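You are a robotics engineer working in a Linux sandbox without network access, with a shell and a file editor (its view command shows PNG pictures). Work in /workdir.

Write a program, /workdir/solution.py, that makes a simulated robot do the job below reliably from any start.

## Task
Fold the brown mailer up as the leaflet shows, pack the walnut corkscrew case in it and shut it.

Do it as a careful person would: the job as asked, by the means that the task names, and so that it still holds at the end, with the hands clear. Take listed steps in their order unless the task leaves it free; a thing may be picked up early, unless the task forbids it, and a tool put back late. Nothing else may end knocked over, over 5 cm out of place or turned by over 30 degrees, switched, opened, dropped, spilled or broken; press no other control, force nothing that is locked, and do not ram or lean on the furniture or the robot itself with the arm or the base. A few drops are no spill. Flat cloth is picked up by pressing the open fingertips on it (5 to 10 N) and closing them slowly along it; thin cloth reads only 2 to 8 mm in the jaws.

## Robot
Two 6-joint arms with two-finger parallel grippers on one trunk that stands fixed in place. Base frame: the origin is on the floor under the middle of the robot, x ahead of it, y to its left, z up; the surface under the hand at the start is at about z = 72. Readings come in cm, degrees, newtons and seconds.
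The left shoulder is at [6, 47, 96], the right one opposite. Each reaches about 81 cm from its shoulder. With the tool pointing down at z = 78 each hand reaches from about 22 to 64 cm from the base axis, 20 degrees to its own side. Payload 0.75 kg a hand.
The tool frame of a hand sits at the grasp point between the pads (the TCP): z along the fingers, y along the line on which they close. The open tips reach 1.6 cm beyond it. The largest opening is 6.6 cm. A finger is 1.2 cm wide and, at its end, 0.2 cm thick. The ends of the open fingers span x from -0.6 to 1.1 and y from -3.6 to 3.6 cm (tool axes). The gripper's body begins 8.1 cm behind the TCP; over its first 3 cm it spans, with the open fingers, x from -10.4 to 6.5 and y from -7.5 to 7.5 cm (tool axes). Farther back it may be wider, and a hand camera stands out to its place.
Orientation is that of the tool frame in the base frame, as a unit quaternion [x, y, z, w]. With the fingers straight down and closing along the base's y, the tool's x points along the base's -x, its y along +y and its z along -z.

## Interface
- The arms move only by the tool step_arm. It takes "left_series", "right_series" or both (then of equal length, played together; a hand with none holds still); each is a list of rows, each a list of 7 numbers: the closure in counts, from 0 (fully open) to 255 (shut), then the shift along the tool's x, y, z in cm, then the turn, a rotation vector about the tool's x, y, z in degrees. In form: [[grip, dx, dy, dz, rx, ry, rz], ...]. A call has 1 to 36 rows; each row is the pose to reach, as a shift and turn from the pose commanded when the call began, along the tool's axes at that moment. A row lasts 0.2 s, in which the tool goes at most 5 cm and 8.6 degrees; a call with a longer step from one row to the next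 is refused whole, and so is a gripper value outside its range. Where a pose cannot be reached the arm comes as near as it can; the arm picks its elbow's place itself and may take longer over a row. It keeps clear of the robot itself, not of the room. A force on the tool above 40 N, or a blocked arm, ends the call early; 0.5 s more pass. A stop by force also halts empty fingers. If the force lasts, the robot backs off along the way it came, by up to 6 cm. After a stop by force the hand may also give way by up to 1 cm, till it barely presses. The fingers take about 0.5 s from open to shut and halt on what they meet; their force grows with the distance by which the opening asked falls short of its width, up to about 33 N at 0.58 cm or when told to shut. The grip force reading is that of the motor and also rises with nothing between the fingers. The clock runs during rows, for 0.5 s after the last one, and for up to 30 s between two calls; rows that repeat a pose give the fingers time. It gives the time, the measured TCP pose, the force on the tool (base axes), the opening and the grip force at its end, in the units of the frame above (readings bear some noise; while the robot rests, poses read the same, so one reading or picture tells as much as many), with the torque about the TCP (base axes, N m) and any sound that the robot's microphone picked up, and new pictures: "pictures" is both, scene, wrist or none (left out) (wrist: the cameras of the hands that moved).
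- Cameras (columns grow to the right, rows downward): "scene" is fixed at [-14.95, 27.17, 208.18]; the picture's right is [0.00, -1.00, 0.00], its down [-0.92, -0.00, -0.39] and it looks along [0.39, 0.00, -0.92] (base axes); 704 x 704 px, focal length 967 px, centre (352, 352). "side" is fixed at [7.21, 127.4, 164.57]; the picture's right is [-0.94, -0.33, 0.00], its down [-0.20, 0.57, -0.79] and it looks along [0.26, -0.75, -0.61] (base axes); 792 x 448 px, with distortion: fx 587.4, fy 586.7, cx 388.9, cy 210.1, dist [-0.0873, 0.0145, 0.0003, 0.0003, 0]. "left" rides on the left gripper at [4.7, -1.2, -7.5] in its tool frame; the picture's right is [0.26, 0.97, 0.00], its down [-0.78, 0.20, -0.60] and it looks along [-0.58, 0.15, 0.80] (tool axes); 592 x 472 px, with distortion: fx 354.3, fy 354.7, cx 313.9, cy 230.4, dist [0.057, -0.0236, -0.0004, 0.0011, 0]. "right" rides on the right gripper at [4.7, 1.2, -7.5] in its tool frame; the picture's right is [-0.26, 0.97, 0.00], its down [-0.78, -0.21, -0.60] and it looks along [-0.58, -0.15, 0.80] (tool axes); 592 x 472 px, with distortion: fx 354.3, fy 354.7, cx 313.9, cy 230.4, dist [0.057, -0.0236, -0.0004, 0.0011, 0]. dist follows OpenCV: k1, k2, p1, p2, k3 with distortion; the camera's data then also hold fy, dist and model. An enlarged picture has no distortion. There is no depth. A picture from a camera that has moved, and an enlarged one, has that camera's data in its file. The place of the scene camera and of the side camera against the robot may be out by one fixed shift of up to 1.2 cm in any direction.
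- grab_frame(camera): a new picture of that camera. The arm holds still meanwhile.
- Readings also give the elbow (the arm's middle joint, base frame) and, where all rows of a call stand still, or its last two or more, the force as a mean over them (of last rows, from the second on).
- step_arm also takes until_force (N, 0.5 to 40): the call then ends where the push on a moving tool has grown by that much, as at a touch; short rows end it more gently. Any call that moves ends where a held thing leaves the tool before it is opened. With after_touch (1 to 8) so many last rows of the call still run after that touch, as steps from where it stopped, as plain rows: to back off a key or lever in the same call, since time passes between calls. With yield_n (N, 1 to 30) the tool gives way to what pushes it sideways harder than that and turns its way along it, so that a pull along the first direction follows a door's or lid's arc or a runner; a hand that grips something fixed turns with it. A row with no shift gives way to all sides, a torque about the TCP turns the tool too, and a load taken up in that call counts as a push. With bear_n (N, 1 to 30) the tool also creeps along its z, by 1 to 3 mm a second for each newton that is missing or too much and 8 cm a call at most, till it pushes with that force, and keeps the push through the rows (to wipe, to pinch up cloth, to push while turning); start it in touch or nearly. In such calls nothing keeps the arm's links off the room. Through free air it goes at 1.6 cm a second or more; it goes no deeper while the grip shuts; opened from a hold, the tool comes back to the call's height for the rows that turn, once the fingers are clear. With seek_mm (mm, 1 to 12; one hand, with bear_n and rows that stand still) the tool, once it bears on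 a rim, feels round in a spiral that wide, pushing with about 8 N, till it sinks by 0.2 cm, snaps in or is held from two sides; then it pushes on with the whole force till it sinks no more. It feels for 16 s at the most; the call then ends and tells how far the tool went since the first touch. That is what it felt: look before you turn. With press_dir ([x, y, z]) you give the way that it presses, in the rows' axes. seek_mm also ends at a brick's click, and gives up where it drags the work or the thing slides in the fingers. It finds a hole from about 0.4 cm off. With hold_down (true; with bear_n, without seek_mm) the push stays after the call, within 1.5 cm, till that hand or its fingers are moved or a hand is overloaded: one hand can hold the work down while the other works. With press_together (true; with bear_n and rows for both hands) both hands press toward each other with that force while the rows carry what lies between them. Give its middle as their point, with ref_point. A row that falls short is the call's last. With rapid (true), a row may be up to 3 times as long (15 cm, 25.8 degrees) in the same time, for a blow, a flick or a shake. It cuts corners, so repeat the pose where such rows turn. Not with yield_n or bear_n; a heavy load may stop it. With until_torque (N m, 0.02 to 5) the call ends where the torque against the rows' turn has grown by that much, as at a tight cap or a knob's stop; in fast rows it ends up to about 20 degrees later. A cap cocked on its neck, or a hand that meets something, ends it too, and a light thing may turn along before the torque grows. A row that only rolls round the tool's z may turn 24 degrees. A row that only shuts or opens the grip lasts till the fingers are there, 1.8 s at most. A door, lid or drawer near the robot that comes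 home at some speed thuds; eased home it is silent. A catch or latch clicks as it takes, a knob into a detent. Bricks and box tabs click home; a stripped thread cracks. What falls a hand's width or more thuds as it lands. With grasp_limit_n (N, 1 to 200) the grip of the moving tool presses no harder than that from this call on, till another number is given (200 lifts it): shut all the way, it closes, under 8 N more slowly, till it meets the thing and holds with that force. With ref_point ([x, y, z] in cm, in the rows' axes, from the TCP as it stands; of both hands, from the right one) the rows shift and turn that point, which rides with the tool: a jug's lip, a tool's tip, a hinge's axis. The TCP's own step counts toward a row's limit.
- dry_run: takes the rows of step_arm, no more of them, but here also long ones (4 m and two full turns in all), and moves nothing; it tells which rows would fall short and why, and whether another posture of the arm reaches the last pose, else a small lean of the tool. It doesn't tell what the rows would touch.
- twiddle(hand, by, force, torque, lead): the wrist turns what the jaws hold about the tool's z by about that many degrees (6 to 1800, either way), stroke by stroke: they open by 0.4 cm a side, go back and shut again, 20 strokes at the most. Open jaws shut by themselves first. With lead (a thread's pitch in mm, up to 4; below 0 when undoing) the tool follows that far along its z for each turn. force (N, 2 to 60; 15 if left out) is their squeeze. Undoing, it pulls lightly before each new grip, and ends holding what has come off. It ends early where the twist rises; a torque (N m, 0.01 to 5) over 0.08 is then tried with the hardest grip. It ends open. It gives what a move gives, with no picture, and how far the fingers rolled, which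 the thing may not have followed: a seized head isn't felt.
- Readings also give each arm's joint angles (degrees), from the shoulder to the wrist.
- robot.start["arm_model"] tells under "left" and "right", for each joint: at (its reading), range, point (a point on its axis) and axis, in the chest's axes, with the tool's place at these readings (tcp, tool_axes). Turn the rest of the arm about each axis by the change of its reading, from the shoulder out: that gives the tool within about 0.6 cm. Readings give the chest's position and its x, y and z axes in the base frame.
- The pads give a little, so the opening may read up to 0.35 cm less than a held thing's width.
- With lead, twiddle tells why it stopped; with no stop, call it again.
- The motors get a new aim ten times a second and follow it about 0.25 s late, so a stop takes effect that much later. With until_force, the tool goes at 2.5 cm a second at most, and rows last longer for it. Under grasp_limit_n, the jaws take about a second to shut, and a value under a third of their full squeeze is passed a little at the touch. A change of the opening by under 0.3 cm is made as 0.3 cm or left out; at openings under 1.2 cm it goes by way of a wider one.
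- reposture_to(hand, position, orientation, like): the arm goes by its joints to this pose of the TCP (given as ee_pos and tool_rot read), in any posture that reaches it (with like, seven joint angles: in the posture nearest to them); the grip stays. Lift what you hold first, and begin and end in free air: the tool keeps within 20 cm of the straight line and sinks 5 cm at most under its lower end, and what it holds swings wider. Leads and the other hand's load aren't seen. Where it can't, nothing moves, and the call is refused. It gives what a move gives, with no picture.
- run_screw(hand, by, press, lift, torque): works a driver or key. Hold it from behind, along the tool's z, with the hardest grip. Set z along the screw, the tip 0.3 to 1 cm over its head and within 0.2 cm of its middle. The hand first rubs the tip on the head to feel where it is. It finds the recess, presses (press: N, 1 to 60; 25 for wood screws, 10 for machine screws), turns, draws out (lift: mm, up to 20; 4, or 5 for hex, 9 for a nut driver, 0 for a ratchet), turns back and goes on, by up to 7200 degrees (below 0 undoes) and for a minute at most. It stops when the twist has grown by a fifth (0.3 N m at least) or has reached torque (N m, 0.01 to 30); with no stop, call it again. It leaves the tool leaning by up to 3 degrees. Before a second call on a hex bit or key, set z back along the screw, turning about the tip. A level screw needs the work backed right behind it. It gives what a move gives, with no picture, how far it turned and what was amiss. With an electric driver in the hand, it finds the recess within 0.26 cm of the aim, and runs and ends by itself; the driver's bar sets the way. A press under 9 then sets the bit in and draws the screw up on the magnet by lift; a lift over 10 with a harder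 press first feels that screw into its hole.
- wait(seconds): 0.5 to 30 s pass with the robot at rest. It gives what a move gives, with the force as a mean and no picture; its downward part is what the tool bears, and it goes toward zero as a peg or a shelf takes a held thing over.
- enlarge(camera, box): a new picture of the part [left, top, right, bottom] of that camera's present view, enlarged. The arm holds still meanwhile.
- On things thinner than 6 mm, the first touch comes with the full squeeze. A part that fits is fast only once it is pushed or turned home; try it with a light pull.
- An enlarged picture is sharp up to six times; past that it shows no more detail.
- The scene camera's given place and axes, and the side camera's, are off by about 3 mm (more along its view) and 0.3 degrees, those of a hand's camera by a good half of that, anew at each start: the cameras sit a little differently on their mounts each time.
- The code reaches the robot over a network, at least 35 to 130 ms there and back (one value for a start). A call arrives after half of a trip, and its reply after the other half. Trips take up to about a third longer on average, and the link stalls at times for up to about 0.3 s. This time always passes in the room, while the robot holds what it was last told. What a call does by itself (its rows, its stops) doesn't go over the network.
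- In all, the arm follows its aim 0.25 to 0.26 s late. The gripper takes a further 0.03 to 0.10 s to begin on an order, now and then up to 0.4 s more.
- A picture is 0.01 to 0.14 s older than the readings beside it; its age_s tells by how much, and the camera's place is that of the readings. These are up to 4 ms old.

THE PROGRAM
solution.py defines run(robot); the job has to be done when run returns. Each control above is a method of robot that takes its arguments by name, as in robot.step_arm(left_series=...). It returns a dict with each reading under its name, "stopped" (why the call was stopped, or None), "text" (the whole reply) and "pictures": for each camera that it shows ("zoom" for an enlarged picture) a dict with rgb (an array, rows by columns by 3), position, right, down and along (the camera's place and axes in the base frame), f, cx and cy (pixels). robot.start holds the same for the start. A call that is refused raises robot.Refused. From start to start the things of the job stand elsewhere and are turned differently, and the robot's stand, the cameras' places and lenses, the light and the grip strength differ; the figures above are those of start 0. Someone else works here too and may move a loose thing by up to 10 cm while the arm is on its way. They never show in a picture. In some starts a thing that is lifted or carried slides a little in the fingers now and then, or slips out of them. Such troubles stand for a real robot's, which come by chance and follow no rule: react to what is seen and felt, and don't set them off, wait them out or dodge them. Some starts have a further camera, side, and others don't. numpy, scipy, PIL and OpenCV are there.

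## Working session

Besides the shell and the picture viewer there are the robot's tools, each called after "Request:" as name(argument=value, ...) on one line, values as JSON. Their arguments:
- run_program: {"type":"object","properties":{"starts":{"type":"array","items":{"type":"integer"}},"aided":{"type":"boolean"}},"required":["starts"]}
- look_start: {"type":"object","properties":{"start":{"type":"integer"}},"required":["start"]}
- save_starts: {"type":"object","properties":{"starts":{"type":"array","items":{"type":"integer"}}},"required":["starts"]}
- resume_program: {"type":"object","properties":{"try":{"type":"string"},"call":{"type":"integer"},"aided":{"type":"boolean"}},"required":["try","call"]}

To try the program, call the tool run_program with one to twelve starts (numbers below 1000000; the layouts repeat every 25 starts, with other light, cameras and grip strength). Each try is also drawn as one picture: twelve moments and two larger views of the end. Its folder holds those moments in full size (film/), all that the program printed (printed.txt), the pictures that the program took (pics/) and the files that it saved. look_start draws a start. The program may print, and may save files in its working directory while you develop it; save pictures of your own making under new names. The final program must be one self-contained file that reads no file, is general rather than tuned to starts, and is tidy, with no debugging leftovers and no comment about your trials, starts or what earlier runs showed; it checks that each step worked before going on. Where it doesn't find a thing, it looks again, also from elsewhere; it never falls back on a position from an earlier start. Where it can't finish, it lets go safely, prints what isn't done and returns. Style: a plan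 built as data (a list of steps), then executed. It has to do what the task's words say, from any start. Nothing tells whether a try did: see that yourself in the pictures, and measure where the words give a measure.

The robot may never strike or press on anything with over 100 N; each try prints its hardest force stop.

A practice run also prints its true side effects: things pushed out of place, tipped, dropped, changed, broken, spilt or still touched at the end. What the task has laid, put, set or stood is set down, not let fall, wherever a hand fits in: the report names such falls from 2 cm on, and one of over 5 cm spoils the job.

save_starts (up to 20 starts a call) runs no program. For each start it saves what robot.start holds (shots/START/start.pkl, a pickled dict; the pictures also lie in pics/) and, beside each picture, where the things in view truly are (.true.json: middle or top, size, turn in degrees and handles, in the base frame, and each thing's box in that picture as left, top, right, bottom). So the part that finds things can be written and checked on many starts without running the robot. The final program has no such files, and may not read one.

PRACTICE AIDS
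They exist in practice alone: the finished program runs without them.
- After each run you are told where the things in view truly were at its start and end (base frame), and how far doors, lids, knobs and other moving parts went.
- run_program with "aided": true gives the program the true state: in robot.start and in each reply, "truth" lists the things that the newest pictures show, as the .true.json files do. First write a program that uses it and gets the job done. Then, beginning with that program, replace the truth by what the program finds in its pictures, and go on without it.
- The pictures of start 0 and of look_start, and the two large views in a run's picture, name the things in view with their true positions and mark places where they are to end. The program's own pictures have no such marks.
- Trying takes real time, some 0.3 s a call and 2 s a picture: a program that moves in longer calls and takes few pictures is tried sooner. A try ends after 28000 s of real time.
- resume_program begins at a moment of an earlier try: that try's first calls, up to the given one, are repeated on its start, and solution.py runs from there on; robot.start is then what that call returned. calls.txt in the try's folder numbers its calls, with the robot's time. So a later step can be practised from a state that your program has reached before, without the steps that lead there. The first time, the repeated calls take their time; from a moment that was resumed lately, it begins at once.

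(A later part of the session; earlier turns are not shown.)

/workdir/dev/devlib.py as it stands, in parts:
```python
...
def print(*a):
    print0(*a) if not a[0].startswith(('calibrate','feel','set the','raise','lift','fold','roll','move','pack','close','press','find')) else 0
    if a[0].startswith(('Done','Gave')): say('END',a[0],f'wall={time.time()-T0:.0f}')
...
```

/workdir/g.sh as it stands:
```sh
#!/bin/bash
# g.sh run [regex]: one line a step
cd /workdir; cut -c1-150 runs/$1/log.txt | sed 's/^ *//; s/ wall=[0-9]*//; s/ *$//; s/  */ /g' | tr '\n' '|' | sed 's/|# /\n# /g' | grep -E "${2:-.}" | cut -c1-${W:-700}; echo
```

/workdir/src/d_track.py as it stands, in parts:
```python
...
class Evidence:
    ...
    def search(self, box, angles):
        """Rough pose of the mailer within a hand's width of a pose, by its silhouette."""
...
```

Request:
run_program(starts=[26,48,30,34,38,42,49,28], aided=true)

```text
start 26: the program ran to its end; ended at 1011 s after 437 calls; force stops 0; side effects: none; picture: runs/077_start26/film.png
truly, at the start (base frame, cm): brown mailer middle [35.9, 11.2, 72.1], turned -110.0 degrees; walnut corkscrew case middle [45.2, -14.8, 73.4], turned 155.0 degrees; brown mailer inside top [36.3, 11.1, 72.3], turned -110.0 degrees; brown mailer left outer wall middle [39.8, 21.7, 72.1], turned to -0.0 degrees (shut 90.0, open 0.0); brown mailer left wall top middle [40.8, 24.3, 72.1], turned to -0.0 degrees (shut 90.0, open 0.0); brown mailer left back ear middle [46.6, 18.6, 72.1], turned to 0.0 degrees (shut 90.0, open 0.0); brown mailer left inner wall middle [41.7, 26.8, 72.1], turned to 0.0 degrees (shut 90.0, open 0.0); brown mailer left front ear middle [32.7, 23.8, 72.1], turned to -0.0 degrees (shut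 90.0, open 0.0); brown mailer back wall middle [43.0, 8.6, 72.1], turned to -0.0 degrees (shut 90.0, open 0.0); brown mailer left lid wing middle [53.3, 14.8, 72.1], turned to 0.0 degrees (shut 90.0, open 0.0); brown mailer front wall middle [28.9, 13.8, 72.1], turned to 0.0 degrees (shut 90.0, open 0.0); brown mailer right inner wall middle [30.1, -4.4, 72.1], turned to 0.0 degrees (shut 90.0, open 0.0); brown mailer lid middle [49.9, 6.0, 72.1], turned to -0.0 degrees (shut 90.0, open 0.0); brown mailer right wall top middle [31.0, -1.9, 72.1], turned to 0.0 degrees (shut 90.0, open 0.0); brown mailer right back ear middle [39.1, -1.4, 72.1], turned to 0.0 degrees (shut 90.0, open 0.0); brown mailer right outer wall middle [32.0, 0.6, 72.1], turned to -0.0 degrees (shut 90.0, open 0.0)
truly, at the end (base frame, cm): brown mailer middle [39.8, 1.1, 72.1], turned -87.0 degrees; walnut corkscrew case middle [40.2, 1.1, 73.7], turned -89.0 degrees; brown mailer inside top [40.2, 1.2, 72.3], turned -87.0 degrees; brown mailer left wall top middle [39.4, 9.7, 77.0], turned to 82.9 degrees (shut 90.0, open 0.0); grooved oak batten middle [43.0, 59.0, 81.1], turned -90.0 degrees; brown mailer left front ear middle [36.4, 9.5, 74.4], turned to 89.4 degrees (shut 90.0, open 0.0); brown mailer left outer wall middle [39.4, 10.0, 74.6], turned to 89.4 degrees (shut 90.0, open 0.0); brown mailer left inner wall middle [39.4, 9.3, 74.7], turned to 96.1 degrees (shut 90.0, open 0.0); brown mailer left lid wing middle [39.5, 8.6, 75.0], turned to 98.0 degrees (shut 90.0, open 0.0); brown mailer right wall top middle [40.2, -7.4, 77.0], turned to 83.0 degrees (shut 90.0, open 0.0); brown mailer left back ear middle [42.3, 9.8, 74.4], turned to 89.4 degrees (shut 90.0, open 0.0);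 brown mailer right front ear middle [37.2, -7.5, 74.4], turned to 89.4 degrees (shut 90.0, open 0.0); brown mailer right outer wall middle [40.2, -7.7, 74.6], turned to 89.4 degrees (shut 90.0, open 0.0); grooved oak batten middle [50.0, 59.0, 81.1], turned -90.0 degrees; brown mailer right inner wall middle [40.2, -7.0, 74.7], turned to 96.1 degrees (shut 90.0, open 0.0); brown mailer right lid wing middle [40.2, -6.3, 75.0], turned to 98.0 degrees (shut 90.0, open 0.0)
truly, parts that move: brown mailer left outer wall turns from 90 (shut) to 0 (open) degrees: -0 at the start, -0 to 90.7 on the way, 89.4 at the end; brown mailer left wall top turns from 90 (shut) to 0 (open) degrees: -0 at the start, -0 to 98.9 on the way, 82.9 at the end; brown mailer left back ear turns from 90 (shut) to 0 (open) degrees: 0 at the start, -29.9 to 153.1 on the way, 89.4 at the end; brown mailer left inner wall turns from 90 (shut) to 0 (open) degrees: 0 at the start, 0 to 110.3 on the way, 96.1 at the end; brown mailer left front ear turns from 90 (shut) to 0 (open) degrees: -0 at the start, -41.9 to 167.3 on the way, 89.4 at the end; brown mailer back wall turns from 90 (shut) to 0 (open) degrees: -0 at the start, -0 to 148.9 on the way, 91.1 at the end; brown mailer left lid wing turns from 90 (shut) to 0 (open) degrees: 0 at the start, -0.9 to 172 on the way, 98 at the end; brown mailer front wall turns from 90 (shut) to 0 (open) degrees: 0 at the start, 0 to 150 on the way, 89.4 at the end
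Done: the case is in the mailer and the mailer is shut.

start 48: the program ran to its end; ended at 1444 s after 624 calls; force stops 1, the hardest at 40 N; side effects: none; picture: runs/077_start48/film.png
truly, at the start (base frame, cm): brown mailer middle [36.8, 9.0, 72.1], turned -62.0 degrees; walnut corkscrew case middle [59.2, -11.9, 73.4], turned 135.0 degrees; brown mailer inside top [37.2, 9.2, 72.3], turned -62.0 degrees; brown mailer left back ear middle [38.4, 21.9, 72.1], turned to 0.0 degrees (shut 90.0, open 0.0); brown mailer left lid wing middle [45.8, 24.3, 72.1], turned to 0.0 degrees (shut 90.0, open 0.0); brown mailer back wall middle [43.5, 12.5, 72.1], turned to -0.0 degrees (shut 90.0, open 0.0); brown mailer left outer wall middle [31.6, 18.9, 72.1], turned to -0.0 degrees (shut 90.0, open 0.0); brown mailer lid middle [50.1, 15.9, 72.1], turned to -0.0 degrees (shut 90.0, open 0.0); brown mailer left wall top middle [30.3, 21.4, 72.1], turned to -0.0 degrees (shut 90.0, open 0.0); brown mailer left inner wall middle [29.1, 23.7, 72.1], turned to 0.0 degrees (shut 90.0, open 0.0); brown mailer tuck flap middle [56.3, 19.2, 72.1], turned to 0.0 degrees (shut 90.0, open 0.0); brown mailer left front ear middle [25.3, 15.0, 72.1], turned to -0.0 degrees (shut 90.0, open 0.0); brown mailer front wall middle [30.2, 5.5, 72.1], turned to 0.0 degrees (shut 90.0, open 0.0); brown mailer right lid wing middle [54.5, 7.7, 72.1], turned to 0.0 degrees (shut 90.0, open 0.0); brown mailer right back ear middle [48.4, 3.0, 72.1], turned to 0.0 degrees (shut 90.0, open 0.0); brown mailer right outer wall middle [42.1, -1.0, 72.1], turned to -0.0 degrees (shut 90.0, open 0.0)
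truly, at the end (base frame, cm): brown mailer middle [39.3, 0.6, 72.1], turned -92.0 degrees; walnut corkscrew case middle [39.6, 1.0, 73.7], turned -91.0 degrees; brown mailer inside top [39.7, 0.6, 72.3], turned -92.0 degrees; grooved oak batten middle [48.0, 54.0, 81.1], turned -90.0 degrees; brown mailer left wall top middle [39.6, 9.1, 77.0], turned to 82.1 degrees (shut 90.0, open 0.0); brown mailer left front ear middle [36.6, 9.2, 74.4], turned to 89.4 degrees (shut 90.0, open 0.0); oval beech biscuit middle [29.9, 56.6, 73.7], turned -90.0 degrees; brown mailer right wall top middle [39.1, -7.9, 77.0], turned to 82.1 degrees (shut 90.0, open 0.0); brown mailer left outer wall middle [39.6, 9.5, 74.6], turned to 89.5 degrees (shut 90.0, open 0.0); brown mailer left inner wall middle [39.6, 8.7, 74.7], turned to 96.9 degrees (shut 90.0, open 0.0); oval beech biscuit middle [34.3, 56.6, 73.7], turned -90.0 degrees; brown mailer left lid wing middle [39.6, 8.1, 75.0], turned to 97.4 degrees (shut 90.0, open 0.0); oval beech biscuit middle [38.7, 56.6, 73.7], turned -90.0 degrees; brown mailer right front ear middle [36.1, -7.8, 74.4], turned to 89.4 degrees (shut 90.0, open 0.0); brown mailer left back ear middle [42.5, 9.0, 74.4], turned to 89.4 degrees (shut 90.0, open 0.0); brown mailer right outer wall middle [39.1, -8.2, 74.6], turned to 89.5 degrees (shut 90.0, open 0.0)
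truly, parts that move: brown mailer left back ear turns from 90 (shut) to 0 (open) degrees: 0 at the start, -33.9 to 157.1 on the way, 89.4 at the end; brown mailer left lid wing turns from 90 (shut) to 0 (open) degrees: 0 at the start, 0 to 172 on the way, 97.4 at the end; brown mailer back wall turns from 90 (shut) to 0 (open) degrees: -0 at the start, -0 to 149.9 on the way, 91.2 at the end; brown mailer left outer wall turns from 90 (shut) to 0 (open) degrees: -0 at the start, -0 to 90.8 on the way, 89.5 at the end; brown mailer lid turns from 90 (shut) to 0 (open) degrees: -0 at the start, -9.8 to 91.5 on the way, 91.3 at the end; brown mailer left wall top turns from 90 (shut) to 0 (open) degrees: -0 at the start, -2.7 to 98.7 on the way, 82.1 at the end; brown mailer left inner wall turns from 90 (shut) to 0 (open) degrees: 0 at the start, -4.9 to 103.3 on the way, 96.9 at the end; brown mailer tuck flap turns from 90 (shut) to 0 (open) degrees: 0 at the start, -0.9 to 134.2 on the way, 88.2 at the end
    stopped: stopped in row 2 (right hand): the force on the tool passed its limit at 40 N (the readings are from after the stop); the commanded pose is now the measured one
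Gave up: could not close the lid. Not done: shutting the mailer.

start 30: the program ran to its end; ended at 922 s after 461 calls; force stops 7, the hardest at 48 N; side effects: none; picture: runs/077_start30/film.png
truly, at the start (base frame, cm): brown mailer middle [26.6, 11.9, 72.1], turned -83.0 degrees; walnut corkscrew case middle [42.8, -10.9, 73.4], turned 38.0 degrees; brown mailer inside top [27.0, 11.9, 72.3], turned -83.0 degrees; brown mailer left lid wing middle [40.3, 23.1, 72.1], turned to 0.0 degrees (shut 90.0, open 0.0); brown mailer left back ear middle [32.6, 23.4, 72.1], turned to 0.0 degrees (shut 90.0, open 0.0); brown mailer lid middle [41.4, 13.7, 72.1], turned to -0.0 degrees (shut 90.0, open 0.0); brown mailer left outer wall middle [25.2, 23.0, 72.1], turned to -0.0 degrees (shut 90.0, open 0.0); brown mailer left wall top middle [24.8, 25.7, 72.1], turned to -0.0 degrees (shut 90.0, open 0.0); brown mailer back wall middle [34.1, 12.8, 72.1], turned to -0.0 degrees (shut 90.0, open 0.0); brown mailer left inner wall middle [24.5, 28.4, 72.1], turned to 0.0 degrees (shut 90.0, open 0.0); brown mailer tuck flap middle [48.4, 14.6, 72.1], turned to 0.0 degrees (shut 90.0, open 0.0); brown mailer left front ear middle [17.9, 21.5, 72.1], turned to -0.0 degrees (shut 90.0, open 0.0); brown mailer right lid wing middle [42.7, 4.4, 72.1], turned to 0.0 degrees (shut 90.0, open 0.0); brown mailer right back ear middle [35.3, 2.2, 72.1], turned to 0.0 degrees (shut 90.0, open 0.0); brown mailer front wall middle [19.1, 10.9, 72.1], turned to 0.0 degrees (shut 90.0, open 0.0); mailer leaflet middle [64.2, 45.6, 85.3], turned -93.0 degrees
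truly, at the end (base frame, cm): brown mailer middle [42.4, 6.4, 78.3], turned -83.0 degrees; walnut corkscrew case middle [60.9, -18.9, 73.4], turned 0.0 degrees; brown mailer inside top [42.2, 6.4, 78.7], turned -83.0 degrees; brown mailer left inner wall middle [40.3, 22.9, 78.4], turned to -0.0 degrees (shut 90.0, open 0.0); brown mailer left wall top middle [40.7, 20.3, 78.4], turned to 0.5 degrees (shut 90.0, open 0.0); brown mailer left lid wing middle [32.7, 14.7, 79.2], turned to -1.3 degrees (shut 90.0, open 0.0); brown mailer left back ear middle [38.7, 14.3, 81.1], turned to 94.3 degrees (shut 90.0, open 0.0); brown mailer left outer wall middle [41.0, 17.5, 78.4], turned to 0.9 degrees (shut 90.0, open 0.0); brown mailer back wall middle [39.4, 6.0, 83.3], turned to 86.4 degrees (shut 90.0, open 0.0); brown mailer left front ear middle [39.6, 16.8, 72.6], turned to -7.9 degrees (shut 90.0, open 0.0); brown mailer right back ear middle [40.8, -4.6, 83.7], turned to -13.6 degrees (shut 90.0, open 0.0); brown mailer lid middle [34.0, 5.4, 79.2], turned to 48.4 degrees (shut 90.0, open 0.0); grooved oak batten middle [43.0, 59.0, 81.1], turned -90.0 degrees; brown mailer right inner wall middle [44.3, -10.2, 78.2], turned to 0.1 degrees (shut 90.0, open 0.0); brown mailer right lid wing middle [35.0, -4.0, 79.1], turned to 0.8 degrees (shut 90.0, open 0.0); brown mailer right wall top middle [44.0, -7.5, 78.2], turned to -0.1 degrees (shut 90.0, open 0.0)
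truly, parts that move: brown mailer left lid wing turns from 90 (shut) to 0 (open) degrees: 0 at the start, -3.2 to 7.5 on the way, -1.3 at the end; brown mailer left back ear turns from 90 (shut) to 0 (open) degrees: 0 at the start, -32 to 161.1 on the way, 94.3 at the end; brown mailer lid turns from 90 (shut) to 0 (open) degrees: -0 at the start, -0 to 96.2 on the way, 48.4 at the end; brown mailer left outer wall turns from 90 (shut) to 0 (open) degrees: -0 at the start, -0.1 to 0.9 on the way, 0.9 at the end; brown mailer left wall top turns from 90 (shut) to 0 (open) degrees: -0 at the start, -0 to 1.4 on the way, 0.5 at the end; brown mailer back wall turns from 90 (shut) to 0 (open) degrees: -0 at the start, -0 to 149.4 on the way, 86.4 at the end; brown mailer left inner wall turns from 90 (shut) to 0 (open) degrees: 0 at the start, 0 to 0 on the way, -0 at the end; brown mailer tuck flap turns from 90 (shut) to 0 (open) degrees: 0 at the start, -5.6 to 8.5 on the way, -1.2 at the end
    stopped: stopped in row 8 (left hand): the force on the tool passed its limit at 40 N (the readings are from after the stop); the commanded pose is now the measured one
    stopped: stopped in row 6 (left hand): the force on the tool passed its limit at 40 N (the readings are from after the stop); the commanded pose is now the measured one
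    stopped: stopped in row 6 (left hand): the force on the tool passed its limit at 40 N (the readings are from after the stop); the commanded pose is now the measured one
    stopped: stopped in row 6 (left hand): the force on the tool passed its limit at 40 N (the readings are from after the stop); the commanded pose is now the measured one
    stopped: stopped in row 6 (left hand): the force on the tool passed its limit at 40 N (the readings are from after the stop); the commanded pose is now the measured one
    stopped: stopped in row 14 (left hand): the force on the tool passed its limit at 40 N (the readings are from after the stop); the commanded pose is now the measured one
    stopped: stopped in row 2 (right hand): the force on the tool passed its limit at 48 N (the readings are from after the stop); the commanded pose is now the measured one
Gave up: the mailer is not in sight as it should be. Not done: folding the mailer up, packing the case and shutting the mailer.

start 34: the program ran to its end; ended at 727 s after 347 calls; force stops 3, the hardest at 40 N; side effects: none; picture: runs/077_start34/film.png
truly, at the start (base frame, cm): brown mailer middle [37.6, 7.9, 72.1], turned 12.0 degrees; walnut corkscrew case middle [44.0, -13.7, 73.4], turned -29.0 degrees; brown mailer inside top [37.5, 8.3, 72.3], turned 12.0 degrees; brown mailer lid middle [34.5, 22.5, 72.1], turned to -0.0 degrees (shut 90.0, open 0.0); brown mailer back wall middle [36.0, 15.3, 72.1], turned to -0.0 degrees (shut 90.0, open 0.0); brown mailer tuck flap middle [33.1, 29.4, 72.1], turned to 0.0 degrees (shut 90.0, open 0.0); brown mailer right lid wing middle [43.7, 24.6, 72.1], turned to 0.0 degrees (shut 90.0, open 0.0); brown mailer left lid wing middle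 [25.3, 20.7, 72.1], turned to 0.0 degrees (shut 90.0, open 0.0); brown mailer left front ear middle [28.7, -1.6, 72.1], turned to -0.0 degrees (shut 90.0, open 0.0); brown mailer right back ear middle [46.5, 17.4, 72.1], turned to 0.0 degrees (shut 90.0, open 0.0); brown mailer left back ear middle [25.6, 12.9, 72.1], turned to 0.0 degrees (shut 90.0, open 0.0); brown mailer front wall middle [39.2, 0.5, 72.1], turned to 0.0 degrees (shut 90.0, open 0.0); brown mailer right outer wall middle [48.6, 10.2, 72.1], turned to -0.0 degrees (shut 90.0, open 0.0); brown mailer left outer wall middle [26.6, 5.5, 72.1], turned to -0.0 degrees (shut 90.0, open 0.0); brown mailer right wall top middle [51.3, 10.8, 72.1], turned to 0.0 degrees (shut 90.0, open 0.0); brown mailer left wall top middle [23.9, 5.0, 72.1], turned to -0.0 degrees (shut 90.0, open 0.0)
truly, at the end (base frame, cm): brown mailer middle [38.7, 2.2, 72.1], turned -89.0 degrees; walnut corkscrew case middle [61.4, -18.8, 73.4], turned 1.0 degrees; brown mailer inside top [39.1, 2.3, 72.3], turned -89.0 degrees; brown mailer left lid wing middle [45.3, 11.8, 81.9], turned to 0.0 degrees (shut 90.0, open 0.0); brown mailer left inner wall middle [38.3, 18.9, 72.3], turned to -0.0 degrees (shut 90.0, open 0.0); brown mailer left front ear middle [32.0, 12.4, 74.4], turned to -36.9 degrees (shut 90.0, open 0.0); grooved oak batten middle [43.0, 59.0, 81.1], turned -90.0 degrees; brown mailer left wall top middle [38.4, 16.2, 72.2], turned to 0.4 degrees (shut 90.0, open 0.0); brown mailer right lid wing middle [45.7, -7.0, 81.9], turned to 0.1 degrees (shut 90.0, open 0.0); brown mailer right inner wall middle [39.1, -14.4, 72.3], turned to 0.8 degrees (shut 90.0, open 0.0); brown mailer tuck flap middle [46.2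, 2.4, 88.8], turned to 1.0 degrees (shut 90.0, open 0.0); brown mailer left outer wall middle [38.5, 13.5, 72.2], turned to 0.8 degrees (shut 90.0, open 0.0); brown mailer right front ear middle [32.5, -8.2, 74.4], turned to -35.5 degrees (shut 90.0, open 0.0); brown mailer left back ear middle [42.1, 10.6, 74.9], turned to 95.7 degrees (shut 90.0, open 0.0); brown mailer right wall top middle [39.0, -11.7, 72.2], turned to -0.5 degrees (shut 90.0, open 0.0); grooved oak batten middle [50.0, 59.0, 81.1], turned -90.0 degrees
truly, parts that move: brown mailer lid turns from 90 (shut) to 0 (open) degrees: -0 at the start, -0.1 to 20.7 on the way, 7.3 at the end; brown mailer back wall turns from 90 (shut) to 0 (open) degrees: -0 at the start, -0.2 to 149.7 on the way, 76.6 at the end; brown mailer tuck flap turns from 90 (shut) to 0 (open) degrees: 0 at the start, 0 to 1.8 on the way, 1 at the end; brown mailer right lid wing turns from 90 (shut) to 0 (open) degrees: 0 at the start, 0 to 0.7 on the way, 0.1 at the end; brown mailer left lid wing turns from 90 (shut) to 0 (open) degrees: 0 at the start, 0 to 7 on the way, 0 at the end; brown mailer left front ear turns from 90 (shut) to 0 (open) degrees: -0 at the start, -65.9 to 0.2 on the way, -36.9 at the end; brown mailer right back ear turns from 90 (shut) to 0 (open) degrees: 0 at the start, -33 to 0.8 on the way, -14 at the end; brown mailer left back ear turns from 90 (shut) to 0 (open) degrees: 0 at the start, -33 to 162.6 on the way, 95.7 at the end
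    stopped: stopped in row 12 (left hand): the force on the tool passed its limit at 40 N (the readings are from after the stop); the commanded pose is now the measured one
    stopped: stopped in row 8 (left hand): the force on the tool passed its limit at 40 N (the readings are from after the stop); the commanded pose is now the measured one
    stopped: stopped in row 5 (left hand): the force on the tool passed its limit at 40 N (the readings are from after the stop); the commanded pose is now the measured one
Gave up: could not fold in the left front ear. Not done: folding the mailer up, packing the case and shutting the mailer.

start 38: the program ran to its end; ended at 1059 s after 476 calls; force stops 0; side effects: none; picture: runs/077_start38/film.png
truly, at the start (base frame, cm): brown mailer middle [34.7, 7.7, 72.1], turned -81.0 degrees; walnut corkscrew case middle [55.5, -11.3, 73.4], turned 104.0 degrees; brown mailer inside top [35.1, 7.7, 72.3], turned -81.0 degrees; brown mailer left back ear middle [40.4, 19.4, 72.1], turned to 0.0 degrees (shut 90.0, open 0.0); brown mailer left outer wall middle [33.0, 18.8, 72.1], turned to -0.0 degrees (shut 90.0, open 0.0); brown mailer right inner wall middle [37.2, -8.8, 72.1], turned to 0.0 degrees (shut 90.0, open 0.0); brown mailer left wall top middle [32.6, 21.5, 72.1], turned to -0.0 degrees (shut 90.0, open 0.0); brown mailer left inner wall middle [32.2, 24.1, 72.1], turned to 0.0 degrees (shut 90.0, open 0.0); brown mailer right wall top middle [36.8, -6.1, 72.1], turned to 0.0 degrees (shut 90.0, open 0.0); brown mailer right front ear middle [29.0, -4.0, 72.1], turned to -0.0 degrees (shut 90.0, open 0.0); brown mailer right outer wall middle [36.4, -3.4, 72.1], turned to -0.0 degrees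 (shut 90.0, open 0.0); brown mailer left lid wing middle [48.1, 19.3, 72.1], turned to 0.0 degrees (shut 90.0, open 0.0); brown mailer left front ear middle [25.7, 17.1, 72.1], turned to -0.0 degrees (shut 90.0, open 0.0); brown mailer back wall middle [42.1, 8.8, 72.1], turned to -0.0 degrees (shut 90.0, open 0.0); brown mailer lid middle [49.4, 9.9, 72.1], turned to -0.0 degrees (shut 90.0, open 0.0); brown mailer right back ear middle [43.6, -1.8, 72.1], turned to 0.0 degrees (shut 90.0, open 0.0)
truly, at the end (base frame, cm): brown mailer middle [39.8, 1.4, 72.1], turned -88.0 degrees; walnut corkscrew case middle [40.2, 1.1, 73.7], turned 90.0 degrees; brown mailer inside top [40.2, 1.4, 72.3], turned -88.0 degrees; brown mailer left wall top middle [39.6, 10.0, 77.0], turned to 82.4 degrees (shut 90.0, open 0.0); grooved oak batten middle [43.0, 59.0, 81.1], turned -90.0 degrees; brown mailer left front ear middle [36.6, 9.8, 74.4], turned to 89.4 degrees (shut 90.0, open 0.0); brown mailer left outer wall middle [39.5, 10.3, 74.6], turned to 89.4 degrees (shut 90.0, open 0.0); brown mailer left inner wall middle [39.6, 9.6, 74.7], turned to 96.7 degrees (shut 90.0, open 0.0); brown mailer right wall top middle [40.1, -7.1, 77.0], turned to 79.7 degrees (shut 90.0, open 0.0); brown mailer left lid wing middle [39.6, 8.9, 75.0], turned to 97.9 degrees (shut 90.0, open 0.0); brown mailer left back ear middle [42.5, 10.0, 74.4], turned to 89.4 degrees (shut 90.0, open 0.0); brown mailer right front ear middle [37.1, -7.2, 74.4], turned to 89.4 degrees (shut 90.0, open 0.0); grooved oak batten middle [50.0, 59.0, 81.1], turned -90.0 degrees; brown mailer right outer wall middle [40.1, -7.4, 74.6], turned to 89.5 degrees (shut 90.0, open 0.0); brown mailer right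 inner wall middle [40.1, -6.7, 74.7], turned to 99.3 degrees (shut 90.0, open 0.0); brown mailer right lid wing middle [40.1, -6.0, 75.0], turned to 98.2 degrees (shut 90.0, open 0.0)
truly, parts that move: brown mailer left back ear turns from 90 (shut) to 0 (open) degrees: 0 at the start, -30.4 to 156.9 on the way, 89.4 at the end; brown mailer left outer wall turns from 90 (shut) to 0 (open) degrees: -0 at the start, -0 to 90.7 on the way, 89.4 at the end; brown mailer right inner wall turns from 90 (shut) to 0 (open) degrees: 0 at the start, 0 to 101.3 on the way, 99.3 at the end; brown mailer left wall top turns from 90 (shut) to 0 (open) degrees: -0 at the start, -0 to 98.8 on the way, 82.4 at the end; brown mailer left inner wall turns from 90 (shut) to 0 (open) degrees: 0 at the start, 0 to 109.8 on the way, 96.7 at the end; brown mailer right wall top turns from 90 (shut) to 0 (open) degrees: 0 at the start, -0.7 to 98.6 on the way, 79.7 at the end; brown mailer right front ear turns from 90 (shut) to 0 (open) degrees: -0 at the start, -50.2 to 165.5 on the way, 89.4 at the end; brown mailer right outer wall turns from 90 (shut) to 0 (open) degrees: -0 at the start, -0.9 to 90.9 on the way, 89.5 at the end
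Done: the case is in the mailer and the mailer is shut.

start 42: the program ran to its end; ended at 1139 s after 516 calls; force stops 0; side effects: none; picture: runs/077_start42/film.png
truly, at the start (base frame, cm): brown mailer middle [40.1, 27.0, 72.1], turned -83.0 degrees; walnut corkscrew case middle [50.1, 1.7, 73.4], turned 177.0 degrees; brown mailer inside top [40.5, 27.0, 72.3], turned -83.0 degrees; brown mailer left front ear middle [31.5, 36.8, 72.1], turned to -0.0 degrees (shut 90.0, open 0.0); brown mailer left wall top middle [38.5, 40.9, 72.1], turned to -0.0 degrees (shut 90.0, open 0.0); brown mailer left outer wall middle [38.8, 38.1, 72.1], turned to -0.0 degrees (shut 90.0, open 0.0); brown mailer left inner wall middle [38.2, 43.5, 72.1], turned to 0.0 degrees (shut 90.0, open 0.0); brown mailer left back ear middle [46.3, 38.4, 72.1], turned to 0.0 degrees (shut 90.0, open 0.0); brown mailer front wall middle [32.6, 26.1, 72.1], turned to 0.0 degrees (shut 90.0, open 0.0); brown mailer back wall middle [47.6, 27.8, 72.1], turned to -0.0 degrees (shut 90.0, open 0.0); brown mailer left lid wing middle [54.0, 38.0, 72.1], turned to 0.0 degrees (shut 90.0, open 0.0); brown mailer lid middle [55.0, 28.7, 72.1], turned to -0.0 degrees (shut 90.0, open 0.0); brown mailer right front ear middle [34.0, 15.5, 72.1], turned to -0.0 degrees (shut 90.0, open 0.0); grooved oak batten middle [48.0, 69.0, 81.1], turned -90.0 degrees; brown mailer right outer wall middle [41.4, 15.8, 72.1], turned to -0.0 degrees (shut 90.0, open 0.0); brown mailer right back ear middle [48.7, 17.2, 72.1], turned to 0.0 degrees (shut 90.0, open 0.0)
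truly, at the end (base frame, cm): brown mailer middle [39.3, 1.6, 72.1], turned -92.0 degrees; walnut corkscrew case middle [40.3, 1.3, 73.7], turned -96.0 degrees; brown mailer inside top [39.7, 1.6, 72.3], turned -92.0 degrees; brown mailer left wall top middle [39.7, 10.1, 77.0], turned to 83.5 degrees (shut 90.0, open 0.0); brown mailer left front ear middle [36.7, 10.2, 74.4], turned to 89.4 degrees (shut 90.0, open 0.0); brown mailer left outer wall middle [39.7, 10.5, 74.6], turned to 89.4 degrees (shut 90.0, open 0.0); brown mailer right wall top middle [39.0, -6.9, 77.0], turned to 80.5 degrees (shut 90.0, open 0.0); brown mailer left inner wall middle [39.6, 9.8, 74.7], turned to 95.6 degrees (shut 90.0, open 0.0); brown mailer left lid wing middle [39.6, 9.1, 75.0], turned to 97.6 degrees (shut 90.0, open 0.0); brown mailer left back ear middle [42.5, 10.0, 74.4], turned to 89.4 degrees (shut 90.0, open 0.0); brown mailer right front ear middle [36.1, -6.8, 74.4], turned to 89.5 degrees (shut 90.0, open 0.0); brown mailer right outer wall middle [39.0, -7.2, 74.6], turned to 89.5 degrees (shut 90.0, open 0.0); brown mailer right inner wall middle [39.1, -6.5, 74.7], turned to 98.6 degrees (shut 90.0, open 0.0); brown mailer right lid wing middle [39.1, -5.9, 75.0], turned to 97.4 degrees (shut 90.0, open 0.0); brown mailer right back ear middle [41.9, -7.0, 74.4], turned to 89.4 degrees (shut 90.0, open 0.0); brown mailer lid middle [39.4, 1.6, 76.7], turned to 91.3 degrees (shut 90.0, open 0.0)
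truly, parts that move: brown mailer left front ear turns from 90 (shut) to 0 (open) degrees: -0 at the start, -52.2 to 164.5 on the way, 89.4 at the end; brown mailer left wall top turns from 90 (shut) to 0 (open) degrees: -0 at the start, -0 to 99.2 on the way, 83.5 at the end; brown mailer left outer wall turns from 90 (shut) to 0 (open) degrees: -0 at the start, -0 to 90.6 on the way, 89.4 at the end; brown mailer left inner wall turns from 90 (shut) to 0 (open) degrees: 0 at the start, 0 to 109.3 on the way, 95.6 at the end; brown mailer left back ear turns from 90 (shut) to 0 (open) degrees: 0 at the start, -31 to 149.8 on the way, 89.4 at the end; brown mailer front wall turns from 90 (shut) to 0 (open) degrees: 0 at the start, 0 to 152.7 on the way, 89.1 at the end; brown mailer back wall turns from 90 (shut) to 0 (open) degrees: -0 at the start, -0 to 149.1 on the way, 91.4 at the end; brown mailer left lid wing turns from 90 (shut) to 0 (open) degrees: 0 at the start, 0 to 172 on the way, 97.6 at the end
Done: the case is in the mailer and the mailer is shut.

start 49: the program ran to its end; ended at 79 s after 71 calls; force stops 0; side effects: none; picture: runs/077_start49/film.png
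truly, at the start (base frame, cm): brown mailer middle [31.6, 12.9, 72.1], turned -105.0 degrees; walnut corkscrew case middle [58.9, -4.7, 73.4], turned 19.0 degrees; brown mailer inside top [32.0, 12.8, 72.3], turned -105.0 degrees; brown mailer left inner wall middle [36.0, 28.9, 72.1], turned to 0.0 degrees (shut 90.0, open 0.0); brown mailer left wall top middle [35.3, 26.4, 72.1], turned to -0.0 degrees (shut 90.0, open 0.0); brown mailer left outer wall middle [34.6, 23.8, 72.1], turned to -0.0 degrees (shut 90.0, open 0.0); brown mailer left front ear middle [27.3, 25.2, 72.1], turned to -0.0 degrees (shut 90.0, open 0.0); brown mailer left back ear middle [41.6, 21.3, 72.1], turned to 0.0 degrees (shut 90.0, open 0.0); brown mailer left lid wing middle [48.6, 18.0, 72.1], turned to 0.0 degrees (shut 90.0, open 0.0); brown mailer front wall middle [24.4, 14.9, 72.1], turned to 0.0 degrees (shut 90.0, open 0.0); brown mailer back wall middle [38.9, 10.9, 72.1], turned to -0.0 degrees (shut 90.0, open 0.0); grooved oak batten middle [43.0, 59.0, 81.1], turned -90.0 degrees; grooved oak batten middle [50.0, 59.0, 81.1], turned -90.0 degrees; mailer leaflet middle [65.5, 42.2, 85.3], turned -96.0 degrees; brown mailer lid middle [46.1, 9.0, 72.1], turned to -0.0 degrees (shut 90.0, open 0.0); brown mailer tuck flap middle [52.8, 7.1, 72.1], turned to 0.0 degrees (shut 90.0, open 0.0)
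truly, at the end (base frame, cm): brown mailer middle [31.6, 12.9, 72.1], turned -105.0 degrees; walnut corkscrew case middle [61.4, -19.5, 73.4], turned 0.0 degrees; brown mailer inside top [32.0, 12.8, 72.3], turned -105.0 degrees; brown mailer left inner wall middle [36.0, 28.9, 72.1], turned to 0.0 degrees (shut 90.0, open 0.0); brown mailer left front ear middle [27.3, 25.2, 72.1], turned to -0.0 degrees (shut 90.0, open 0.0); brown mailer left wall top middle [35.3, 26.4, 72.1], turned to -0.0 degrees (shut 90.0, open 0.0); brown mailer left outer wall middle [34.6, 23.8, 72.1], turned to -0.0 degrees (shut 90.0, open 0.0); brown mailer left back ear middle [41.6, 21.3, 72.1], turned to 0.0 degrees (shut 90.0, open 0.0); brown mailer front wall middle [24.4, 14.9, 72.1], turned to 0.0 degrees (shut 90.0, open 0.0); grooved oak batten middle [43.0, 59.0, 81.1], turned -90.0 degrees; brown mailer back wall middle [38.9, 10.9, 72.1], turned to -0.0 degrees (shut 90.0, open 0.0); grooved oak batten middle [50.0, 59.0, 81.1], turned -90.0 degrees; brown mailer left lid wing middle [48.6, 18.0, 72.1], turned to 0.0 degrees (shut 90.0, open 0.0); oval beech biscuit middle [29.3, 61.6, 73.7], turned -90.0 degrees; oval beech biscuit middle [24.9, 61.6, 73.7], turned -90.0 degrees; oval beech biscuit middle [33.7, 61.6, 73.7], turned -90.0 degrees
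truly, parts that move: brown mailer left inner wall turns from 90 (shut) to 0 (open) degrees: 0 at the start, 0 to 0 on the way, 0 at the end; brown mailer left wall top turns from 90 (shut) to 0 (open) degrees: -0 at the start, -0 to -0 on the way, -0 at the end; brown mailer left outer wall turns from 90 (shut) to 0 (open) degrees: -0 at the start, -0 to -0 on the way, -0 at the end; brown mailer left front ear turns from 90 (shut) to 0 (open) degrees: -0 at the start, -0 to -0 on the way, -0 at the end; brown mailer left back ear turns from 90 (shut) to 0 (open) degrees: 0 at the start, 0 to 0 on the way, 0 at the end; brown mailer left lid wing turns from 90 (shut) to 0 (open) degrees: 0 at the start, 0 to 0 on the way, 0 at the end; brown mailer front wall turns from 90 (shut) to 0 (open) degrees: 0 at the start, 0 to 0 on the way, 0 at the end; brown mailer back wall turns from 90 (shut) to 0 (open) degrees: -0 at the start, -0 to -0 on the way, -0 at the end
Gave up: the flat mailer is not in sight. Not done: folding the mailer up, packing the case and shutting the mailer.

start 28: the program ran to its end; ended at 1119 s after 499 calls; force stops 2, the hardest at 41 N; side effects: none; picture: runs/077_start28/film.png
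truly, at the start (base frame, cm): brown mailer middle [37.5, 12.0, 72.1], turned -67.0 degrees; walnut corkscrew case middle [50.6, -14.5, 73.4], turned -172.0 degrees; brown mailer inside top [37.9, 12.2, 72.3], turned -67.0 degrees; brown mailer left back ear middle [40.1, 24.8, 72.1], turned to 0.0 degrees (shut 90.0, open 0.0); brown mailer left wall top middle [32.0, 24.9, 72.1], turned to -0.0 degrees (shut 90.0, open 0.0); brown mailer left outer wall middle [33.1, 22.3, 72.1], turned to -0.0 degrees (shut 90.0, open 0.0); brown mailer left inner wall middle [31.0, 27.3, 72.1], turned to 0.0 degrees (shut 90.0, open 0.0); brown mailer left lid wing middle [47.6, 26.6, 72.1], turned to 0.0 degrees (shut 90.0, open 0.0); brown mailer back wall middle [44.5, 15.0, 72.1], turned to -0.0 degrees (shut 90.0, open 0.0); brown mailer left front ear middle [26.5, 18.9, 72.1], turned to -0.0 degrees (shut 90.0, open 0.0); brown mailer lid middle [51.3, 17.9, 72.1], turned to -0.0 degrees (shut 90.0, open 0.0); brown mailer front wall middle [30.6, 9.0, 72.1], turned to 0.0 degrees (shut 90.0, open 0.0); brown mailer right front ear middle [34.9, -0.7, 72.1], turned to -0.0 degrees (shut 90.0, open 0.0); brown mailer tuck flap middle [57.7, 20.7, 72.1], turned to 0.0 degrees (shut 90.0, open 0.0); brown mailer right inner wall middle [44.1, -3.3, 72.1], turned to 0.0 degrees (shut 90.0, open 0.0); brown mailer right wall top middle [43.1, -0.8, 72.1], turned to 0.0 degrees (shut 90.0, open 0.0)
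truly, at the end (base frame, cm): brown mailer middle [39.9, 2.0, 72.1], turned -92.0 degrees; walnut corkscrew case middle [40.5, 2.0, 73.7], turned -91.0 degrees; brown mailer inside top [40.3, 2.0, 72.3], turned -92.0 degrees; grooved oak batten middle [48.0, 54.0, 81.1], turned -90.0 degrees; brown mailer left wall top middle [40.2, 10.6, 77.0], turned to 80.5 degrees (shut 90.0, open 0.0); oval beech biscuit middle [29.9, 56.6, 73.7], turned -90.0 degrees; oval beech biscuit middle [34.3, 56.6, 73.7], turned -90.0 degrees; brown mailer left front ear middle [37.2, 10.6, 74.4], turned to 89.4 degrees (shut 90.0, open 0.0); brown mailer left outer wall middle [40.2, 10.9, 74.6], turned to 89.5 degrees (shut 90.0, open 0.0); brown mailer right wall top middle [39.7, -6.5, 77.0], turned to 80.0 degrees (shut 90.0, open 0.0); oval beech biscuit middle [38.7, 56.6, 73.7], turned -90.0 degrees; brown mailer left inner wall middle [40.2, 10.2, 74.7], turned to 98.5 degrees (shut 90.0, open 0.0); brown mailer left lid wing middle [40.1, 9.5, 75.0], turned to 97.8 degrees (shut 90.0, open 0.0); grooved oak batten middle [55.0, 54.0, 81.1], turned -90.0 degrees; brown mailer right front ear middle [36.7, -6.4, 74.4], turned to 89.4 degrees (shut 90.0, open 0.0); brown mailer left back ear middle [43.1, 10.5, 74.4], turned to 89.4 degrees (shut 90.0, open 0.0)
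truly, parts that move: brown mailer left back ear turns from 90 (shut) to 0 (open) degrees: 0 at the start, -32.1 to 160.3 on the way, 89.4 at the end; brown mailer left wall top turns from 90 (shut) to 0 (open) degrees: -0 at the start, -0 to 98.9 on the way, 80.5 at the end; brown mailer left outer wall turns from 90 (shut) to 0 (open) degrees: -0 at the start, -0 to 90.7 on the way, 89.5 at the end; brown mailer left inner wall turns from 90 (shut) to 0 (open) degrees: 0 at the start, 0 to 107.1 on the way, 98.5 at the end; brown mailer left lid wing turns from 90 (shut) to 0 (open) degrees: 0 at the start, -0.2 to 172 on the way, 97.8 at the end; brown mailer back wall turns from 90 (shut) to 0 (open) degrees: -0 at the start, -0 to 149.4 on the way, 91.3 at the end; brown mailer left front ear turns from 90 (shut) to 0 (open) degrees: -0 at the start, -41 to 155.6 on the way, 89.4 at the end; brown mailer lid turns from 90 (shut) to 0 (open) degrees: -0 at the start, -5.6 to 91.2 on the way, 91.1 at the end
    stopped: stopped in row 4 (left hand): the force on the tool passed its limit at 41 N (the readings are from after the stop); the commanded pose is now the measured one
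    stopped: stopped in row 4 (left hand): the force on the tool passed its limit at 41 N (the readings are from after the stop); the commanded pose is now the measured one
Done: the case is in the mailer and the mailer is shut.
```

```bash
cd /workdir; for s in 26 48 30 34 38 42 28; do echo == $s; W=900 ./g.sh 077_start$s "raise the front" | python3 -c "
import sys,re
for l in sys.stdin:
    p=l.strip().split('|')
    if len(p)<2: continue
    o=[]
    for x in p[1:]:
        w=x.split(' ')
        if w[0]=='VAR': o.append('V'+'/'.join(w[1:3]))
        elif w[0] in('lifted','rolled','level','33','half','over'):
            m=re.search(r'L\(\S+ (\S+) (\S+)\)',x); f=re.search(r' F=(\d+)',x); y=re.search(r'@\S+ (\S+)',x); t=re.search(r' t(\S+)',x)
            o.append(f\"{w[0][:2]}({m[1]},{m[2]}){f[1] if f else 0}{'t'+t[1] if t else ''}\"+(' '+y[1] if y and w[0] in ('lifted','33','over') else ''))
        elif w[0] in('=>','FAIL'): o.append(x[:50])
    print(' '.join(o))
"; done
```

```text
== 26
V7/6 li(0.2,-0.1)0t5 -90 ro(-0.0,-0.0)0t6 le(0.6,-0.1)18t1 33(0.4,-0.3)26 -91 => F=6 @38.5,4.1 -92
V7/8.5 li(0.3,0.0)15t3 -91 ro(0.2,0.2)17t4 le(0.7,0.2)31 33(1.0,0.2)45 -92 => F=18 @38.7,4.1 -92
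li(0.9,0.2)26t4 -92 ro(1.0,0.8)29t6 le(1.8,0.8)50t1 ha(0.8,0.1)66t1 ov(0.1,0.6)144 -94 => F=88 lfe=-19 rfe=-19 @38.5,4.4 -94
== 48
V7/6 li(0.1,-0.1)0t5 -89 ro(2.1,0.9)0 le(2.9,1.4)0 33(2.5,1.0)0 -89 => @37.7,3.6 -89
V7/8.5 li(0.0,-0.0)0t5 -88 ro(3.0,1.2)0 FAIL <run_path>.Failed: stopped in row 2 (right ha => @37.5,3.5 -89
V0/9 li(0.2,-0.6)6 -89 ro(2.9,1.1)0 le(2.8,0.9)0 33(2.4,0.5)0 -88 => @37.4,3.6 -88
V7/6 li(0.0,-0.2)0t5 -88 ro(1.7,0.3)0 le(2.7,1.0)0 33(2.3,0.6)0 -88 => @37.2,3.8 -89
V7/8.5 li(2.5,0.8)0 -89 ro(2.8,1.1)0 le(2.6,0.9)0 33(2.5,0.9)0 -89 => @36.7,3.9 -89
V0/9 li(2.7,0.7)0 -88 ro(2.7,1.1)0 le(2.6,1.0)0 33(2.3,0.6)0 -88 => @37.7,4.5 -88
li(1.9,0.5)0 -88 ro(1.8,0.6)0 le(2.7,1.1)0 ha(1.9,0.5)0 ov(0.3,-0.3)0 -88 => @37.3,4.8 -89
li(0.1,-0.2)0t5 -88 ro(-0.1,-0.1)0t5 le(0.3,-0.3)16t1 ha(-0.3,-0.2)42 ov(0.2,0.5)141 -89 => F=86 lfe=-12 rfe=-11 @37.8,4.8 -90
== 30
V7/6 li(1.7,0.5)0 -89 ro(1.8,0.7)0 le(2.8,1.4)0 33(2.3,1.0)0 -90 => @37.5,4.6 -90
V7/8.5 li(2.6,0.9)0 -90 ro(2.7,1.2)0 le(2.8,1.1)0 33(2.5,0.9)0 -90 => @37.1,4.9 -90
V0/9 li(0.0,-0.2)8 -90 ro(2.8,1.3)0 le(2.8,1.2)0 33(2.3,0.8)0 -90 => @36.9,4.8 -90
V7/6 li(1.6,0.5)0 -90 ro(1.8,0.7)0 le(2.8,1.1)0 33(2.4,0.9)0 -90 => @36.3,4.9 -90
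V7/8.5 li(0.0,-0.2)0t3 -90 ro(2.4,1.0)0 le(2.5,0.8)0 33(2.3,0.8)0 -90 => @38.1,4.5 -90
V0/9 li(-0.1,-0.4)6 -90 ro(2.9,1.2)0 le(2.8,1.1)0 33(2.4,0.7)0 -89 => @37.9,4.4 -89
li(-0.1,-0.3)0t4 -89 ro(-0.2,-0.0)0t5 le(0.1,-0.1)17t1 ha(-0.3,0.0)48 ov(0.2,0.6)142 -90 => F=88 lfe=-16 rfe=-15 @38.2,4.2 -90
== 34
V7/6 li(-0.1,-0.1)0t5 -87 ro(2.2,1.0)0 le(2.9,1.3)0 33(2.5,1.1)0 -87 => @38.0,3.9 -88
V7/8.5 li(0.1,-0.2)0t5 -87 ro(-0.1,0.0)0t5 le(0.4,-0.2)14t1 33(0.4,-0.2)25t1 -90 => F=7 @38.7,3.9 -90
V0/9 li(0.2,-0.1)18 -89 ro(0.2,0.1)24 le(0.2,-0.0)24 33(0.6,0.2)45 -90 => F=18 @38.7,3.9 -90
li(0.9,0.3)28t5 -89 ro(0.9,0.6)29t6 le(1.8,0.6)50t2 ha(0.8,0.0)67t1 ov(-0.4,0.3)146 -91 => F=92 lfe=-35 rfe=-35 @38.6,4.2 -91
== 38
V7/6 li(0.2,-0.1)0t5 -88 ro(1.9,0.8)0 le(2.7,1.1)0 33(2.4,0.9)0 -88 => @38.2,3.9 -88
V7/8.5 li(0.1,-0.1)0t5 -88 ro(-0.1,0.1)0t6 le(0.3,-0.0)16t1 33(0.2,-0.1)28 -89 => F=8 @38.5,3.8 -89
V0/9 li(0.5,-0.0)18 -89 ro(0.5,0.4)26 le(0.5,0.3)27 33(1.0,0.4)46t1 -89 => F=19 @38.5,3.9 -89
li(1.2,0.4)28t5 -89 ro(1.2,0.7)29t6 le(1.9,0.6)50t1 ha(0.9,0.1)66t1 ov(0.1,0.6)145 -91 => F=89 lfe=-25 rfe=-25 @38.4,4.3 -91
== 42
V7/6 li(0.1,-0.2)0t5 -90 ro(-0.0,-0.1)0t5 le(0.6,-0.1)15t1 33(0.4,-0.3)24t1 -92 => F=4 @38.5,6.0 -92
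V7/8.5 li(0.2,-0.2)14t2 -92 ro(0.2,-0.0)17t3 le(0.6,-0.0)29 33(1.1,0.3)47 -93 => F=18 @38.7,5.9 -93
li(0.9,0.2)29t3 -93 ro(1.0,0.6)32t5 le(1.9,0.7)52t1 ha(0.9,0.2)68t1 ov(-0.0,0.4)145 -95 => F=90 lfe=-27 rfe=-25 @38.5,6.2 -95
== 28
V7/6 li(0.0,-0.2)0t4 -86 ro(1.9,0.6)0 le(2.7,1.1)0 33(2.4,0.8)0 -86 => @36.9,4.5 -86
V7/8.5 li(0.1,-0.2)0t5 -85 ro(-0.0,0.2)0t7 le(0.5,0.1)21t1 33(0.5,0.1)33t1 -87 => F=11 @37.4,4.6 -87
li(0.5,0.2)18t5 -87 ro(0.6,0.5)22t7 le(1.6,0.6)47t1 ha(0.8,0.3)66t1 ov(0.1,0.6)144 -89 => F=88 lfe=-19 rfe=-19 @37.5,5.1 -89
```

```bash
cd /workdir && for r in $(ls runs | grep -E '^0(6[0-9]|7[0-4])_'); do [ -f runs/$r/log.txt ] && W=900 ./g.sh $r "raise the front" | grep -o 'rolled L([^)]*)' | awk -v r=$r '{printf "%s ", $3}' | sed "s/^/$r: /; s/$/\n/"; done | tr '\n' ';' ; echo; for r in $(ls runs | grep -E '^07[4-7]_'); do W=900 ./g.sh $r "lift the lid" | grep -o 'rolled L([^)]*)' | awk '{printf "%s ", $3}'; done; echo; diff <(sed -n '/def raise_front/,/def lift_lid/p;/def catch/,/def raise_front/p' runs/074_start5/solution.py) <(sed -n '/def raise_front/,/def lift_lid/p;/def catch/,/def raise_front/p' runs/075_start5/solution.py)
```

```text
074_start11: 0.4 ;074_start12: 3.5 0.1 ;074_start14: 2.9 0.1 ;074_start16: 0.5 ;074_start20: 0.3 ;074_start21: 0.3 ;074_start8: 0.4 ;
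-0.1 -0.2 -0.3 -0.2 -0.2 -0.2 0.1 -0.0 -0.4 -0.2 -0.3 -0.3 -0.3 -0.1 
45c45
<         self.angles["front"] = SET
---
>         self.angles.update({"front": 87, "left front ear": -15, "right front ear": -15})
```

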